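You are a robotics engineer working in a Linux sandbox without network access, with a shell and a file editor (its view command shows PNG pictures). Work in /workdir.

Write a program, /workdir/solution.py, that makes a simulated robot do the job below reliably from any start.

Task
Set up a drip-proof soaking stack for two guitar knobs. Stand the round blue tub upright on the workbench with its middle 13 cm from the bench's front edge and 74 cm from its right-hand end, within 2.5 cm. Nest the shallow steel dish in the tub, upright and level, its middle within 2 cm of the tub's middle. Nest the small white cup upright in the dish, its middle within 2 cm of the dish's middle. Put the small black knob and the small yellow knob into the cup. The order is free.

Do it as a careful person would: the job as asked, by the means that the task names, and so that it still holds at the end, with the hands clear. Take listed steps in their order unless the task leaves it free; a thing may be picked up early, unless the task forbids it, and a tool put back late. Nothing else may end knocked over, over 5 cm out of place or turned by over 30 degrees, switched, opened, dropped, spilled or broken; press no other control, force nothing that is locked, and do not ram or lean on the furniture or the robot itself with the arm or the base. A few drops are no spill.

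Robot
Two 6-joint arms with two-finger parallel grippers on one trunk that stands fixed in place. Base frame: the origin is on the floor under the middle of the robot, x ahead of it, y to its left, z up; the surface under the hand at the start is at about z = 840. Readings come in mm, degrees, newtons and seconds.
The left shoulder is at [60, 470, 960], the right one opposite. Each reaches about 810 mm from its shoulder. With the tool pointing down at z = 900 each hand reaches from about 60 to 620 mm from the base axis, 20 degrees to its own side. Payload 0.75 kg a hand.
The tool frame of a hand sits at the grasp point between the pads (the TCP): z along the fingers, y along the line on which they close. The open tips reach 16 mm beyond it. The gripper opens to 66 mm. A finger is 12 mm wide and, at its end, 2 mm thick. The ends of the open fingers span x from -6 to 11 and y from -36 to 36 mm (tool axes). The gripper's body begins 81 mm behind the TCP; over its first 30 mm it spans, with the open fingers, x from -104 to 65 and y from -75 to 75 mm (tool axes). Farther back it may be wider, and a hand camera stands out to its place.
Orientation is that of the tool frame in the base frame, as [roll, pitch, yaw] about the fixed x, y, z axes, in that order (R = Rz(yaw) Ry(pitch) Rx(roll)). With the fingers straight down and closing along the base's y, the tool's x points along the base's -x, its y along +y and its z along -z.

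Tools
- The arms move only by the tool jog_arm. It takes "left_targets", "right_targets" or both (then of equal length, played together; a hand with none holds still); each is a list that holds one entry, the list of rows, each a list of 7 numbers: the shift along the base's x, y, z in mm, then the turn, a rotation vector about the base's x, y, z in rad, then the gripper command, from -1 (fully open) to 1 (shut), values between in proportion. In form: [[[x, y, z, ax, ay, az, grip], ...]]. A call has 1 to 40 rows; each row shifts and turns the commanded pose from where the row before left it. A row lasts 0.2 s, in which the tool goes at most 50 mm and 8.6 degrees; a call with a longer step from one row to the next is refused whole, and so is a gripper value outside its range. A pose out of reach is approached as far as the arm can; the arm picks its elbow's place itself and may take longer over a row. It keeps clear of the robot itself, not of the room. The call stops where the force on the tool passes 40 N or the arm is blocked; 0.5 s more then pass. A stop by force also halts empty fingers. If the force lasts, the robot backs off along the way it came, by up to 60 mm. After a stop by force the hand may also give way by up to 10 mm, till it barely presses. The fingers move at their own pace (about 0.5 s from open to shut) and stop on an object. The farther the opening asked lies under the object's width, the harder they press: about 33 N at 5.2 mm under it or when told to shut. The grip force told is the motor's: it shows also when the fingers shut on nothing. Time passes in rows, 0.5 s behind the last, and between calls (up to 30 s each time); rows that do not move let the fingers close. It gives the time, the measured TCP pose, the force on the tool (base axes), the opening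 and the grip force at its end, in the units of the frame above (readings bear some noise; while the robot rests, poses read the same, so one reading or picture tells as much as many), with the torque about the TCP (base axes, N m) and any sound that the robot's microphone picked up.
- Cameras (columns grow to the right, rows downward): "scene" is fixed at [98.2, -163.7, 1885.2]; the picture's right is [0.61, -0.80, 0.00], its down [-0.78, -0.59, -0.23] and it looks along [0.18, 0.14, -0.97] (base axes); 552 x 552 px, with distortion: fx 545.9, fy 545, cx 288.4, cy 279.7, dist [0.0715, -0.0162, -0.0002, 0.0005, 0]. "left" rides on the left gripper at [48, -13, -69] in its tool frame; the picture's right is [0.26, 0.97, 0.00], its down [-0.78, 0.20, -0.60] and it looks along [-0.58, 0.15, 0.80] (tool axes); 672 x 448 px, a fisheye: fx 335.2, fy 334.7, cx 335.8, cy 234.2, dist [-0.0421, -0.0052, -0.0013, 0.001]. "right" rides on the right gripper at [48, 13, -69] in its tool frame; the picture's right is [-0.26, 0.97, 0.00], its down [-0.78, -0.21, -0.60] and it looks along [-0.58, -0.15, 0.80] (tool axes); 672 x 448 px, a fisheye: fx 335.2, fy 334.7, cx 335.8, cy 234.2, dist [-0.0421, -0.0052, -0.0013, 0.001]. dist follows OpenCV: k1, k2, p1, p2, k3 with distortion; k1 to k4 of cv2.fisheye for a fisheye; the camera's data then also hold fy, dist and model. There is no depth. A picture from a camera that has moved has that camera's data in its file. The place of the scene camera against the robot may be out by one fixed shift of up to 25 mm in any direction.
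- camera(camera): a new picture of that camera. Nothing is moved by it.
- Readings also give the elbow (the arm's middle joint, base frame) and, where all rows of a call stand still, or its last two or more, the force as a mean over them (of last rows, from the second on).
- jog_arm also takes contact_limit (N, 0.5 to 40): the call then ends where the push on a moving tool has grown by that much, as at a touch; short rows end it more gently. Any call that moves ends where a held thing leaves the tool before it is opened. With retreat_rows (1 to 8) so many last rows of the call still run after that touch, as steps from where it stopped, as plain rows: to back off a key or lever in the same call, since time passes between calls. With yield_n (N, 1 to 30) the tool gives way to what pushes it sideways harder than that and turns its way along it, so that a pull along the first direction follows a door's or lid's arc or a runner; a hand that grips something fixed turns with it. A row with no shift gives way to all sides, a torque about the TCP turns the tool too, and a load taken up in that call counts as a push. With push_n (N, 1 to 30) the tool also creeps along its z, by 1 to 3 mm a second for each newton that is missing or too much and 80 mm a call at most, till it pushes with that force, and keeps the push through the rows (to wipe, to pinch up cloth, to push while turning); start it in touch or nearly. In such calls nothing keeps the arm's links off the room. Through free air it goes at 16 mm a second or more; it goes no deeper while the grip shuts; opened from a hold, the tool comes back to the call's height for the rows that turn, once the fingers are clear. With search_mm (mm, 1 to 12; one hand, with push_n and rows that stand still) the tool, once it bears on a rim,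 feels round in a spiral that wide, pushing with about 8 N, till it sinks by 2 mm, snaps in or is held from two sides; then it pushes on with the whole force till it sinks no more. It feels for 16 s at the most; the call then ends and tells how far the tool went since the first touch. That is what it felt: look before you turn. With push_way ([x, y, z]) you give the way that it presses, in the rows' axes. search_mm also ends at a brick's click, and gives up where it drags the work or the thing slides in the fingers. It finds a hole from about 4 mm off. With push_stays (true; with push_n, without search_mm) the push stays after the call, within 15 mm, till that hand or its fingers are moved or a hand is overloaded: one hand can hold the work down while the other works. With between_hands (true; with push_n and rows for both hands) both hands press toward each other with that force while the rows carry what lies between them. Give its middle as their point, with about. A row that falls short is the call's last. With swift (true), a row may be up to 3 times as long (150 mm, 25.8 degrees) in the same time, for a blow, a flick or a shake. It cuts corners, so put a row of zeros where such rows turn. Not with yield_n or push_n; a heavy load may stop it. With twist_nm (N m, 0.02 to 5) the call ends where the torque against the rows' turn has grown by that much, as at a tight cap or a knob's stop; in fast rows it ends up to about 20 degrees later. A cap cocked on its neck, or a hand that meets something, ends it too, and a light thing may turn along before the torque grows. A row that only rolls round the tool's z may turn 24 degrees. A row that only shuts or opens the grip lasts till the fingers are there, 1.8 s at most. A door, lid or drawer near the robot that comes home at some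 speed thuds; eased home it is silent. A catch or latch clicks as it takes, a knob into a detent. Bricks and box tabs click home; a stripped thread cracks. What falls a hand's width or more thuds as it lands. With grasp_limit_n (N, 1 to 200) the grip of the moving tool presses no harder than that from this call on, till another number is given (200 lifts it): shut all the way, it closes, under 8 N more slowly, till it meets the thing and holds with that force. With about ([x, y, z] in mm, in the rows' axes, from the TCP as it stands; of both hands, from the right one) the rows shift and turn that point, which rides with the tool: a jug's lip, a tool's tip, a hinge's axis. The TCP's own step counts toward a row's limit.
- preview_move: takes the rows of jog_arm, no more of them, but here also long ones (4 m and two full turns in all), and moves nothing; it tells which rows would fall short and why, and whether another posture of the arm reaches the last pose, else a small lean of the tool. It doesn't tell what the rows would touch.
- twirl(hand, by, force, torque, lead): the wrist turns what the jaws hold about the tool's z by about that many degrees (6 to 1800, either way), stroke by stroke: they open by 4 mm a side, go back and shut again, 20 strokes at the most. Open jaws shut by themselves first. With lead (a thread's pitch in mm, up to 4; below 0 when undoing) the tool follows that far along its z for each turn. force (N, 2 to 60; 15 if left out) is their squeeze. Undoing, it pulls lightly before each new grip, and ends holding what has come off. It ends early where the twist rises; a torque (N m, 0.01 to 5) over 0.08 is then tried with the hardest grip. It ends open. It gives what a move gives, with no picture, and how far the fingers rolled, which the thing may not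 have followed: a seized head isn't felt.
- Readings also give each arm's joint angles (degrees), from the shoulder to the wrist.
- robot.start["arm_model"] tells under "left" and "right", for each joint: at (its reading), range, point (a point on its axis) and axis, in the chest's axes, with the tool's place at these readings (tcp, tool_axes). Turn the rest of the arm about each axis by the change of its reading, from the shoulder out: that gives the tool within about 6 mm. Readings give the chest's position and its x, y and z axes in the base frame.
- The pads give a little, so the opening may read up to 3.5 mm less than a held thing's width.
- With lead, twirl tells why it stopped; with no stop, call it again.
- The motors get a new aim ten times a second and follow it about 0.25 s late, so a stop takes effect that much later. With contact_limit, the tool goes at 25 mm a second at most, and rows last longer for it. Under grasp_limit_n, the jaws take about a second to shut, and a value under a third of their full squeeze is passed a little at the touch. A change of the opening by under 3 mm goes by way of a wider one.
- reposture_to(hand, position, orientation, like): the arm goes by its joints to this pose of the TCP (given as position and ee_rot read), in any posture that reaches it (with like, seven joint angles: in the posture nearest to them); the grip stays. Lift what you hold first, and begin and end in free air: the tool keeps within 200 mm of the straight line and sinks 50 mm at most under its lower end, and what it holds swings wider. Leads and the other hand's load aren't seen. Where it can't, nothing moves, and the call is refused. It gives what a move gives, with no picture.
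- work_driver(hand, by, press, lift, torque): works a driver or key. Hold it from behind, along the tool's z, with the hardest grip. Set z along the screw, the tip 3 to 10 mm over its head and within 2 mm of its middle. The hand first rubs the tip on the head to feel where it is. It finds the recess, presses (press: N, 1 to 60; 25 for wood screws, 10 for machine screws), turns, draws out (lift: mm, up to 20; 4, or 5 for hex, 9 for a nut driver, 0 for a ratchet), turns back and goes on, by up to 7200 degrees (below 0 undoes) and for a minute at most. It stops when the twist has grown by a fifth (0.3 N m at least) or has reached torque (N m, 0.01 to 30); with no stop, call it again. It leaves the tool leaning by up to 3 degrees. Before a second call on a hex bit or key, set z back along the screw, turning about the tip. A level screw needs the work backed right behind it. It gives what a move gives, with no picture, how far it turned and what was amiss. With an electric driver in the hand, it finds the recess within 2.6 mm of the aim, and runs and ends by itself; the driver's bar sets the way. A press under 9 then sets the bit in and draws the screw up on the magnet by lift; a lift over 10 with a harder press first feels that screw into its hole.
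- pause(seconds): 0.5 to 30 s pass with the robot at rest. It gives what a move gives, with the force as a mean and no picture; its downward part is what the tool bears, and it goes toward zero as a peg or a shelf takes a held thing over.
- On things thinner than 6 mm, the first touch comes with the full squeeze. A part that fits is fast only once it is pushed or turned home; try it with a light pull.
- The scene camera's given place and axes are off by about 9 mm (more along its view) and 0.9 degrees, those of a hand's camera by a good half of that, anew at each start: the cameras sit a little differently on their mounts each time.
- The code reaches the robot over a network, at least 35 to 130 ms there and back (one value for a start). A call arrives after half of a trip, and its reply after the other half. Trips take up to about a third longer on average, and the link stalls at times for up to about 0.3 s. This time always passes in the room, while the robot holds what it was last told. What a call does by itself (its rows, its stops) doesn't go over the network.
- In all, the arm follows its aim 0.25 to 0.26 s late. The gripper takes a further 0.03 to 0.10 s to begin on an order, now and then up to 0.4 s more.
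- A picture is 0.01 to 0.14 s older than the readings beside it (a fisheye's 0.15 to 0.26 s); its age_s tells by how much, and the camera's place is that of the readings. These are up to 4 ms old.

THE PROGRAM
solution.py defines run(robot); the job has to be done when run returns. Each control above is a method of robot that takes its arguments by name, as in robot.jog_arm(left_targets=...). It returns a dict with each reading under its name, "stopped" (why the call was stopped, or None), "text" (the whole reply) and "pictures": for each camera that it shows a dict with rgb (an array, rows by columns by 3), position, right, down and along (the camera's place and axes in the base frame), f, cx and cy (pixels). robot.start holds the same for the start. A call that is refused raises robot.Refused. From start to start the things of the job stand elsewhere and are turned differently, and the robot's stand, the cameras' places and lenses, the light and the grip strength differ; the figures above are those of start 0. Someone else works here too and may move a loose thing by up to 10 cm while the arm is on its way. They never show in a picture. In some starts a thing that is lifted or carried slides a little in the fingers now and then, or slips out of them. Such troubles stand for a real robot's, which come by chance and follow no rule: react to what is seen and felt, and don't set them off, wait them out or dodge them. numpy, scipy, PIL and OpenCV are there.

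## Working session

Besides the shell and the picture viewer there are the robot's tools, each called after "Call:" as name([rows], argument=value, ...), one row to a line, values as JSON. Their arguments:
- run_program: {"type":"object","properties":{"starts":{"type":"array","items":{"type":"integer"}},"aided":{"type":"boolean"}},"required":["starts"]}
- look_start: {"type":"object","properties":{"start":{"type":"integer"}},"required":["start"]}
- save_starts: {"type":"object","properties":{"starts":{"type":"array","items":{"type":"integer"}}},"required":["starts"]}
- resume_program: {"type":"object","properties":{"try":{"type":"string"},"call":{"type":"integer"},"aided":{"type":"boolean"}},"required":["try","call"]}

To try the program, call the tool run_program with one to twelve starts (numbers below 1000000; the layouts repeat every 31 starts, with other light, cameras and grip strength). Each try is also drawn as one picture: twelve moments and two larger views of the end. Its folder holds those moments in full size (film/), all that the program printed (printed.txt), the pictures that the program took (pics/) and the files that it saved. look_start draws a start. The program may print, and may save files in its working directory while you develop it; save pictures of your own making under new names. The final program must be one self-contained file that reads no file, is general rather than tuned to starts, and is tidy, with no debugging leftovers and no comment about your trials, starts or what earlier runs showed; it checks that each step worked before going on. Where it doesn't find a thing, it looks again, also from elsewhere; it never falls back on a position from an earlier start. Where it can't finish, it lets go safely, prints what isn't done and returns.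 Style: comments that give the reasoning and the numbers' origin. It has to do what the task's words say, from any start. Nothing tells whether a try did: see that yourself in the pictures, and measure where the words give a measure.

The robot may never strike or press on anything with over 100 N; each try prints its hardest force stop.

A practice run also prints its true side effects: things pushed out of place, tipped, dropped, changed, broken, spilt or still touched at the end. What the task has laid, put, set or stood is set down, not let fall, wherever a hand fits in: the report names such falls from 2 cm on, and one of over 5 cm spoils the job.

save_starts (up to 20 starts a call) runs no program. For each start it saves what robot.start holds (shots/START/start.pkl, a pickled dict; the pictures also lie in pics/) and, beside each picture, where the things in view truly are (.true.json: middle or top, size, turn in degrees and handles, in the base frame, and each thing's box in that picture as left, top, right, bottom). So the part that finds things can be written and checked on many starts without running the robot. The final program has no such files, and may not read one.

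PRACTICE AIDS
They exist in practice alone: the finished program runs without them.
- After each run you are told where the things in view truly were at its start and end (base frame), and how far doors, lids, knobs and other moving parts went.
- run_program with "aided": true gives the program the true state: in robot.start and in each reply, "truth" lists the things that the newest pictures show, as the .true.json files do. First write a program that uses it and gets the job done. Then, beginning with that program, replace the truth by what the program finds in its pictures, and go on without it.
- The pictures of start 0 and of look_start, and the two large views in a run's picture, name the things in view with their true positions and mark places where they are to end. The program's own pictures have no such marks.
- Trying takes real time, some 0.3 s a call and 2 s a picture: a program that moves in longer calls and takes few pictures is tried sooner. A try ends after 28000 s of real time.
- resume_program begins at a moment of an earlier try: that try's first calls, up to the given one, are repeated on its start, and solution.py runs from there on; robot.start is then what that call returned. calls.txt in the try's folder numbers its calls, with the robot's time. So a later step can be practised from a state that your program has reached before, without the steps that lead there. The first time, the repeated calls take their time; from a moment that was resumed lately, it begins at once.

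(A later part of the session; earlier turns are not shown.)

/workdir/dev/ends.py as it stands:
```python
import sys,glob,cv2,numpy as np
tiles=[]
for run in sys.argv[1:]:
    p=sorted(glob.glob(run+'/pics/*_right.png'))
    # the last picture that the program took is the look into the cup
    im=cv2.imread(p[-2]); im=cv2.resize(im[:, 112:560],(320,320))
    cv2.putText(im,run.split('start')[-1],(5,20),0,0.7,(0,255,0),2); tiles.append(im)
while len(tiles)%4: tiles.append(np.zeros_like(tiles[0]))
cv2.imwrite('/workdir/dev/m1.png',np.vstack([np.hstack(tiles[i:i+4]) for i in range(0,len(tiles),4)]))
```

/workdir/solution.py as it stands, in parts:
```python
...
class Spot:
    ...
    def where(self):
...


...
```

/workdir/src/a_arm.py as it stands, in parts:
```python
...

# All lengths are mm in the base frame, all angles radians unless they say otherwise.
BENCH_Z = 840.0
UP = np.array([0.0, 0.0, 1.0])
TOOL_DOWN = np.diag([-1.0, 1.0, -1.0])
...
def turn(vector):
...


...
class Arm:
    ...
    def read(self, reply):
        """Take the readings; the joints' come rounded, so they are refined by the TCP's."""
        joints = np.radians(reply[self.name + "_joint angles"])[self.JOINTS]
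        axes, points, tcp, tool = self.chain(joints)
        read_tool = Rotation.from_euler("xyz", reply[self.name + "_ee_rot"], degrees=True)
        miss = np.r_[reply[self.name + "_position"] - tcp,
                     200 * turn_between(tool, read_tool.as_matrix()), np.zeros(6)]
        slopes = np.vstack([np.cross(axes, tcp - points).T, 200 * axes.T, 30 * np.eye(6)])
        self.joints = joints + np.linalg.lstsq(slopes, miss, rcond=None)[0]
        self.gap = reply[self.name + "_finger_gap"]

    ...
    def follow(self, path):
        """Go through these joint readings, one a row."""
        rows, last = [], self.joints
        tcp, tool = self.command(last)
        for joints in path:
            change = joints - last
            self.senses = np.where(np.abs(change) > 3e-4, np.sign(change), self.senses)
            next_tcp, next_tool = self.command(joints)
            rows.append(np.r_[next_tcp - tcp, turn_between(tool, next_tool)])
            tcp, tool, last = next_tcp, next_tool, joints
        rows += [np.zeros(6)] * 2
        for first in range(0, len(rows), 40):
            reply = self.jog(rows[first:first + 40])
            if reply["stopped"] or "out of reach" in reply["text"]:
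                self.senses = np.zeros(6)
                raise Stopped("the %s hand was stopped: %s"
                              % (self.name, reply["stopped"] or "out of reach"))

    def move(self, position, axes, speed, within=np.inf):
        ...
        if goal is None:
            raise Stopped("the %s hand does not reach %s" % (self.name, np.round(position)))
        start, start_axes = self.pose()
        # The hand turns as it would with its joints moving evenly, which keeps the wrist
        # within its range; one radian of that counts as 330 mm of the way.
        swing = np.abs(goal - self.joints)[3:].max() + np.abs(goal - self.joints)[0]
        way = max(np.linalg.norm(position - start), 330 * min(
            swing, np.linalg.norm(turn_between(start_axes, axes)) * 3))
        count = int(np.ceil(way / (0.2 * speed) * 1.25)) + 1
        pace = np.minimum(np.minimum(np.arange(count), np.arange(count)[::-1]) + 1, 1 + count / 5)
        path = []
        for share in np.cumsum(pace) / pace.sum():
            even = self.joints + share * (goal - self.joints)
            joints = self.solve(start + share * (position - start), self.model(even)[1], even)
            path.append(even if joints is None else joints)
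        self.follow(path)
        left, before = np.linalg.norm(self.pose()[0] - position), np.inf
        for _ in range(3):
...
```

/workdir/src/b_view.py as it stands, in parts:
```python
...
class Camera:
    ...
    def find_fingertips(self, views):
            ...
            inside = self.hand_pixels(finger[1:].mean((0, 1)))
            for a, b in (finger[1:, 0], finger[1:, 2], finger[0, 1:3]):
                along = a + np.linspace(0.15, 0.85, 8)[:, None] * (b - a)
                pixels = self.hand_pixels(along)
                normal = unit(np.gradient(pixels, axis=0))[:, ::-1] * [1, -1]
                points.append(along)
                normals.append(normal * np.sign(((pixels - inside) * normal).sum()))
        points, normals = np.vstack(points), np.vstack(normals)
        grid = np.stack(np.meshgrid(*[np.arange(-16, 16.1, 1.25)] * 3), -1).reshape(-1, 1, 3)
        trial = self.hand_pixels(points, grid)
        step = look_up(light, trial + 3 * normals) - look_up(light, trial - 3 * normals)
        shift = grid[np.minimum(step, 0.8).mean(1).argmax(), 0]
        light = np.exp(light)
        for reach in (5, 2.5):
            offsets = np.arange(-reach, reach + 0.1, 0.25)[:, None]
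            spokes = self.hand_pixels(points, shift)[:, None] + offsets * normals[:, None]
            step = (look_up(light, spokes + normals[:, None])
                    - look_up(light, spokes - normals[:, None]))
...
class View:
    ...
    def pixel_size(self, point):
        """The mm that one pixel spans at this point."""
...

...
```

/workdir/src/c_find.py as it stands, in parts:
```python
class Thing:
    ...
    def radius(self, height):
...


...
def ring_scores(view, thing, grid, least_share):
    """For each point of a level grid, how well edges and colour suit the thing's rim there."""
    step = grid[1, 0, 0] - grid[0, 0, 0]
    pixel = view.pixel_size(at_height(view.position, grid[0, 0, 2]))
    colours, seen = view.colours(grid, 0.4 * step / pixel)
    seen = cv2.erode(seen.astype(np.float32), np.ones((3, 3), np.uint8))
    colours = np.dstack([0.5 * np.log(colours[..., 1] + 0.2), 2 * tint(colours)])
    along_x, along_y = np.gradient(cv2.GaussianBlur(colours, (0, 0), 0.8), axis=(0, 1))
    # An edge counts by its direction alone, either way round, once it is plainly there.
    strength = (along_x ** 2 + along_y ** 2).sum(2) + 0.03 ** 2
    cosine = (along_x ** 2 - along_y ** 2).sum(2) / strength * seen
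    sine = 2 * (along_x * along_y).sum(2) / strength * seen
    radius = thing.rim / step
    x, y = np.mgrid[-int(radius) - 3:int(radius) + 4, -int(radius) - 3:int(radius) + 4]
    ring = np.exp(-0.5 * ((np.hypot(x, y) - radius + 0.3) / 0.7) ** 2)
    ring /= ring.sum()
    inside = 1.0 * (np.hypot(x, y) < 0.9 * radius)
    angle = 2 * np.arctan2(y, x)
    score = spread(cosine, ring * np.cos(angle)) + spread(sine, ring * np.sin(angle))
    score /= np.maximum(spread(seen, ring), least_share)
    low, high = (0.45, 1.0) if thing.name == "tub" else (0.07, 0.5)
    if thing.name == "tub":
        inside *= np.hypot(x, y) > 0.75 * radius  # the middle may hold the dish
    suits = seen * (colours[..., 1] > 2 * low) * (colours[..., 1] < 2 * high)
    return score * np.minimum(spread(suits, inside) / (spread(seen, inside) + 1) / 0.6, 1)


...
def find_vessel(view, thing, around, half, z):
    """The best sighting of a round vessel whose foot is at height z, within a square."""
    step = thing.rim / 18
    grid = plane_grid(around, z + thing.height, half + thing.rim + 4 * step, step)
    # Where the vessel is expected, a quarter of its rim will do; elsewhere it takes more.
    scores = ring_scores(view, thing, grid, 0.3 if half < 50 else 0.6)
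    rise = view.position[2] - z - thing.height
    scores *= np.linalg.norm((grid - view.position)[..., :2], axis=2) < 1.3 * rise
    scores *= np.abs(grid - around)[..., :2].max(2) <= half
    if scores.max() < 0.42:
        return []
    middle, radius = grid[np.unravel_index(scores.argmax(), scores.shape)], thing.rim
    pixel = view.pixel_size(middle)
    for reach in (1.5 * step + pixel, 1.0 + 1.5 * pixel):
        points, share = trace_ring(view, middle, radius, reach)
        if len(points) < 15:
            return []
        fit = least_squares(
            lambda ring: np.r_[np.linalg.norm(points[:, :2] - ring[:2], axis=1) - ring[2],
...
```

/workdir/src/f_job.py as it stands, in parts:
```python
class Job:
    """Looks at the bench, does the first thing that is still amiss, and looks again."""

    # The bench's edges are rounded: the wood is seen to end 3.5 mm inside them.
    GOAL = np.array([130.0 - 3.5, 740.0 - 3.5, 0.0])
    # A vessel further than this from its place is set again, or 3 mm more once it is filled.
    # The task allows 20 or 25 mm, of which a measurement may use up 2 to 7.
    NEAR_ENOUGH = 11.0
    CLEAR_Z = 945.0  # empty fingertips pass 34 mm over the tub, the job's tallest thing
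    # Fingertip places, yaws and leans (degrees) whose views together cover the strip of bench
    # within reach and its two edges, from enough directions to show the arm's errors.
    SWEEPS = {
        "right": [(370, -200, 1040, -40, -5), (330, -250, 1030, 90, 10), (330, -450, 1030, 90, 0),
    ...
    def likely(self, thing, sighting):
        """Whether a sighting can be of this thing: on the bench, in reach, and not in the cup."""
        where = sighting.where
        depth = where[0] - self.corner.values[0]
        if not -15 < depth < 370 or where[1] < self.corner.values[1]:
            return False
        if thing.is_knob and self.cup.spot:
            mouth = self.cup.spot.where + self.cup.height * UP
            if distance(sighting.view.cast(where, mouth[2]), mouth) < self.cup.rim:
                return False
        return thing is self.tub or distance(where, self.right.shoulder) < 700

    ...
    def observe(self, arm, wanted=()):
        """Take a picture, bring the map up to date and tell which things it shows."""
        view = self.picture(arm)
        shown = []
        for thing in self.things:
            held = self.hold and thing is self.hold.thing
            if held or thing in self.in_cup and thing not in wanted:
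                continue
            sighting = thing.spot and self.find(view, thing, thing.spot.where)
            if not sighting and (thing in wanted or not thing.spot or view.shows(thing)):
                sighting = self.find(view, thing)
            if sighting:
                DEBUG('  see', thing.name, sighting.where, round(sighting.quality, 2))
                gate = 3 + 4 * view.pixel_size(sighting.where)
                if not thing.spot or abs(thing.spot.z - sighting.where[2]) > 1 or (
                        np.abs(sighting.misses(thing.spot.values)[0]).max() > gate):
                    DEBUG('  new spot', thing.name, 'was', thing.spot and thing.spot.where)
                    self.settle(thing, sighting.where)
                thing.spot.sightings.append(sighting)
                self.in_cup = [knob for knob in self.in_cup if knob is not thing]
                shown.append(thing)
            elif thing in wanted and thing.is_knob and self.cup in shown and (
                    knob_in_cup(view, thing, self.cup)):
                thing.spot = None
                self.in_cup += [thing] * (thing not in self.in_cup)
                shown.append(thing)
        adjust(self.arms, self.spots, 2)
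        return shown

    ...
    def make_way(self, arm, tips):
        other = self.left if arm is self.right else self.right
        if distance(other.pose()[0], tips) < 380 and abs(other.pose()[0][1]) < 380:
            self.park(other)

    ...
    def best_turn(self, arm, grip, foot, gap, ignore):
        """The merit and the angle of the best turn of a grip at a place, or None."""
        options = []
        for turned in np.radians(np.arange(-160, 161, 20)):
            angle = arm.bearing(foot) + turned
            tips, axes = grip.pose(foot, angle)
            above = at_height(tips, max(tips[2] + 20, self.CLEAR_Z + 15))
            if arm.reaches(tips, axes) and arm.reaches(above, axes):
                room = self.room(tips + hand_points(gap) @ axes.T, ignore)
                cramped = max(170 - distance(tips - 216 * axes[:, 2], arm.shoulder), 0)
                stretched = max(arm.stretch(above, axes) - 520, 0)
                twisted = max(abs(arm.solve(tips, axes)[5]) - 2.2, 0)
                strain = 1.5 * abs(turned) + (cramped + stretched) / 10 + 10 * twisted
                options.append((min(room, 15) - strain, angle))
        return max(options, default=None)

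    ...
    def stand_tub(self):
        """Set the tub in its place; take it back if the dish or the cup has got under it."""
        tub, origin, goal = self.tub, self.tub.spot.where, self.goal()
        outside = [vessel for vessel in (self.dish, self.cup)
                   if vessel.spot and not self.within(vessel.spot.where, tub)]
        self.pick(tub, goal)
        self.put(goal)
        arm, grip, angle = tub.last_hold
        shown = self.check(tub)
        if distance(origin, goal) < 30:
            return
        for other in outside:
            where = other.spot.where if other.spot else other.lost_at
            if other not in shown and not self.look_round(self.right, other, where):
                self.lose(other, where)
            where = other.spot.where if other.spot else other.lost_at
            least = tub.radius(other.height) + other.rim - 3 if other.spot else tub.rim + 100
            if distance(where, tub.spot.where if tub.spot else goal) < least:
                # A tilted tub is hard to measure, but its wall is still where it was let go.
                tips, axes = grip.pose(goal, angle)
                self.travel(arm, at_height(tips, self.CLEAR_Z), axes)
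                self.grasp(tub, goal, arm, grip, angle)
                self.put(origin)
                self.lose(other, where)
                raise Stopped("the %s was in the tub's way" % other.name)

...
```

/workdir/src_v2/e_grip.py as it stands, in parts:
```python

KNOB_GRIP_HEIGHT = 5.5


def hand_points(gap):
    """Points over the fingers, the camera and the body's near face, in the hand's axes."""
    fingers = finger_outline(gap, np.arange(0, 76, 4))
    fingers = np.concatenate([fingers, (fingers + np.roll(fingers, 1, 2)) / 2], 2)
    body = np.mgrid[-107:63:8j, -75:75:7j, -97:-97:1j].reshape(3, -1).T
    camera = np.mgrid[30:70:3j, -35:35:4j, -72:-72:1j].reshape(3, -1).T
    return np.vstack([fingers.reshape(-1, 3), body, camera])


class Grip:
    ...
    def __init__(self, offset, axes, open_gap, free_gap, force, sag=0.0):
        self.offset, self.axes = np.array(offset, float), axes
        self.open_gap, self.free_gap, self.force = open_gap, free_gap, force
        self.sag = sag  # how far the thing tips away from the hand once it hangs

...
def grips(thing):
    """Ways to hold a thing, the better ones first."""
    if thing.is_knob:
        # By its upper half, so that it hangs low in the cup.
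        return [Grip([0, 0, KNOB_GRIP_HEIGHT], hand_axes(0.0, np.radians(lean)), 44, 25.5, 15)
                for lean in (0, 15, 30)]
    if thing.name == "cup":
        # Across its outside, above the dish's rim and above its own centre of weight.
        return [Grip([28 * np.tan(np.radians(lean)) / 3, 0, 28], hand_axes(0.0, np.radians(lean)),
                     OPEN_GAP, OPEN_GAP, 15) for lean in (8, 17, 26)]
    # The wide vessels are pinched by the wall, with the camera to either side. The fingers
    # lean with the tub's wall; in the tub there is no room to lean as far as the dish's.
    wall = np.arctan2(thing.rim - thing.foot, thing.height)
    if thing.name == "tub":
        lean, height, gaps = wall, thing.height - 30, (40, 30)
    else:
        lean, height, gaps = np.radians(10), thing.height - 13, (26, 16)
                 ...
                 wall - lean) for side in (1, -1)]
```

```bash
cd /workdir && cp solution.py dev/solution_016.py && python3 - <<'EOF'
def sub(path, pairs):
    s = open(path).read()
    for a, b in pairs:
        assert s.count(a) == 1, (path, a, s.count(a))
        s = s.replace(a, b)
    open(path, 'w').write(s)

sub('src/a_arm.py', [
('''# All lengths are mm in the base frame, all angles radians unless they say otherwise.
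''', '''# All lengths are mm in the base frame, all angles radians unless they say otherwise.
# The bench's height and the gripper's figures are those of the robot's description.
'''),
('''        slopes = np.vstack([np.cross(axes, tcp - points).T, 200 * axes.T, 30 * np.eye(6)])
''', '''        # A radian of the tool's turn counts as 200 mm, about the hand's length.
        slopes = np.vstack([np.cross(axes, tcp - points).T, 200 * axes.T, 30 * np.eye(6)])
'''),
('''        rows += [np.zeros(6)] * 2
''', '''        rows += [np.zeros(6)] * 2  # the arm follows its aim a good row late
'''),
('''        count = int(np.ceil(way / (0.2 * speed) * 1.25)) + 1
''', '''        # A row lasts 0.2 s; speeding up and slowing down take a quarter more of them.
        count = int(np.ceil(way / (0.2 * speed) * 1.25)) + 1
'''),
])
sub('src/b_view.py', [
('''        grid = np.stack(np.meshgrid(*[np.arange(-16, 16.1, 1.25)] * 3), -1).reshape(-1, 1, 3)
''', '''        # Try all shifts within three times the mount's tolerance, then refine the best.
        grid = np.stack(np.meshgrid(*[np.arange(-16, 16.1, 1.25)] * 3), -1).reshape(-1, 1, 3)
'''),
])
sub('src/c_find.py', [
('''    low, high = (0.45, 1.0) if thing.name == "tub" else (0.07, 0.5)
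''', '''    # Inside the ring, six tenths should have the thing's tint: blue, or grey for steel and white.
    low, high = (0.45, 1.0) if thing.name == "tub" else (0.07, 0.5)
'''),
('''    if scores.max() < 0.42:
''', '''    if scores.max() < 0.42:  # a rim that is sharp all round would score 1, a plain surface 0
'''),
])
sub('src/e_grip.py', [
('''KNOB_GRIP_HEIGHT = 5.5
''', '''# The tips' height over a knob's foot: they clear the bench and still hold 7.5 mm of its 13.
KNOB_GRIP_HEIGHT = 5.5
'''),
('''    body = np.mgrid[-107:63:8j''', '''    # The described spans of the body and the camera's place, taken from the tips.
    body = np.mgrid[-107:63:8j'''),
('''        self.open_gap, self.free_gap, self.force = open_gap, free_gap, force
''', '''        # The fingers' gaps on coming and on letting go, and their squeeze (200 is the full one).
        self.open_gap, self.free_gap, self.force = open_gap, free_gap, force
'''),
('''        # By its upper half, so that it hangs low in the cup.
''', '''        # By its upper half, so that it hangs low in the cup; there the fingers open by only
        # 2 mm a side.
'''),
('''    wall = np.arctan2(thing.rim - thing.foot, thing.height)
''', '''    # Their weight hangs far to one side of the pinch, so it takes the full squeeze.
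    wall = np.arctan2(thing.rim - thing.foot, thing.height)
'''),
])
sub('src/f_job.py', [
('''    # The bench's edges are rounded: the wood is seen to end 3.5 mm inside them.
''', '''    # The task's 13 and 74 cm. The bench's edges are rounded: the wood is seen to end 3.5 mm
    # inside them.
'''),
('''        depth = where[0] - self.corner.values[0]
        if not -15''', '''        depth = where[0] - self.corner.values[0]
        # Further back than 370 mm no hand gets at it, and other round things stand there.
        if not -15'''),
('''                gate = 3 + 4 * view.pixel_size(sighting.where)
''', '''                # More than 3 mm and 4 pixels off the map means that the thing has moved.
                gate = 3 + 4 * view.pixel_size(sighting.where)
'''),
('''        other = self.left if arm is self.right else self.right
''', '''        """Park the other hand if it is within 380 mm, the width of two hands with cameras."""
        other = self.left if arm is self.right else self.right
'''),
('''                cramped = max(170''', '''                # Room counts up to 15 mm; the arm is least exact folded up, stretched out or
                # with its wrist near the end of its turn.
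                cramped = max(170'''),
('''            least = tub.radius(other.height)''', '''            # One that is not seen any more may be under the tub if it stood within a move's 10 cm.
            least = tub.radius(other.height)'''),
])
EOF
sh dev/final.sh; python3 - <<'EOF'
import ast
def norm(p):
    t=ast.parse(open(p).read())
    for n in ast.walk(t):
        if isinstance(n,(ast.FunctionDef,ast.ClassDef,ast.Module)) and n.body and isinstance(n.body[0],ast.Expr) and isinstance(getattr(n.body[0],'value',None),ast.Constant): n.body=n.body[1:] or [ast.Pass()]
    return ast.dump(t)
print('same code:',norm('/workdir/solution.py')==norm('/workdir/dev/solution_016.py'))
EOF
grep -n -i "trial\|start\b\|runs\|earlier" solution.py | grep "#\|\"\"\""; python3 dev/ends.py runs/017_*
```

```text
1423 solution.py
same code: True
154:            # Start elbow-up and fingers-down, with waist and wrist already turned to suit.
363:    """A square of points on a level plane; x runs along its first axis, y along the second."""
```

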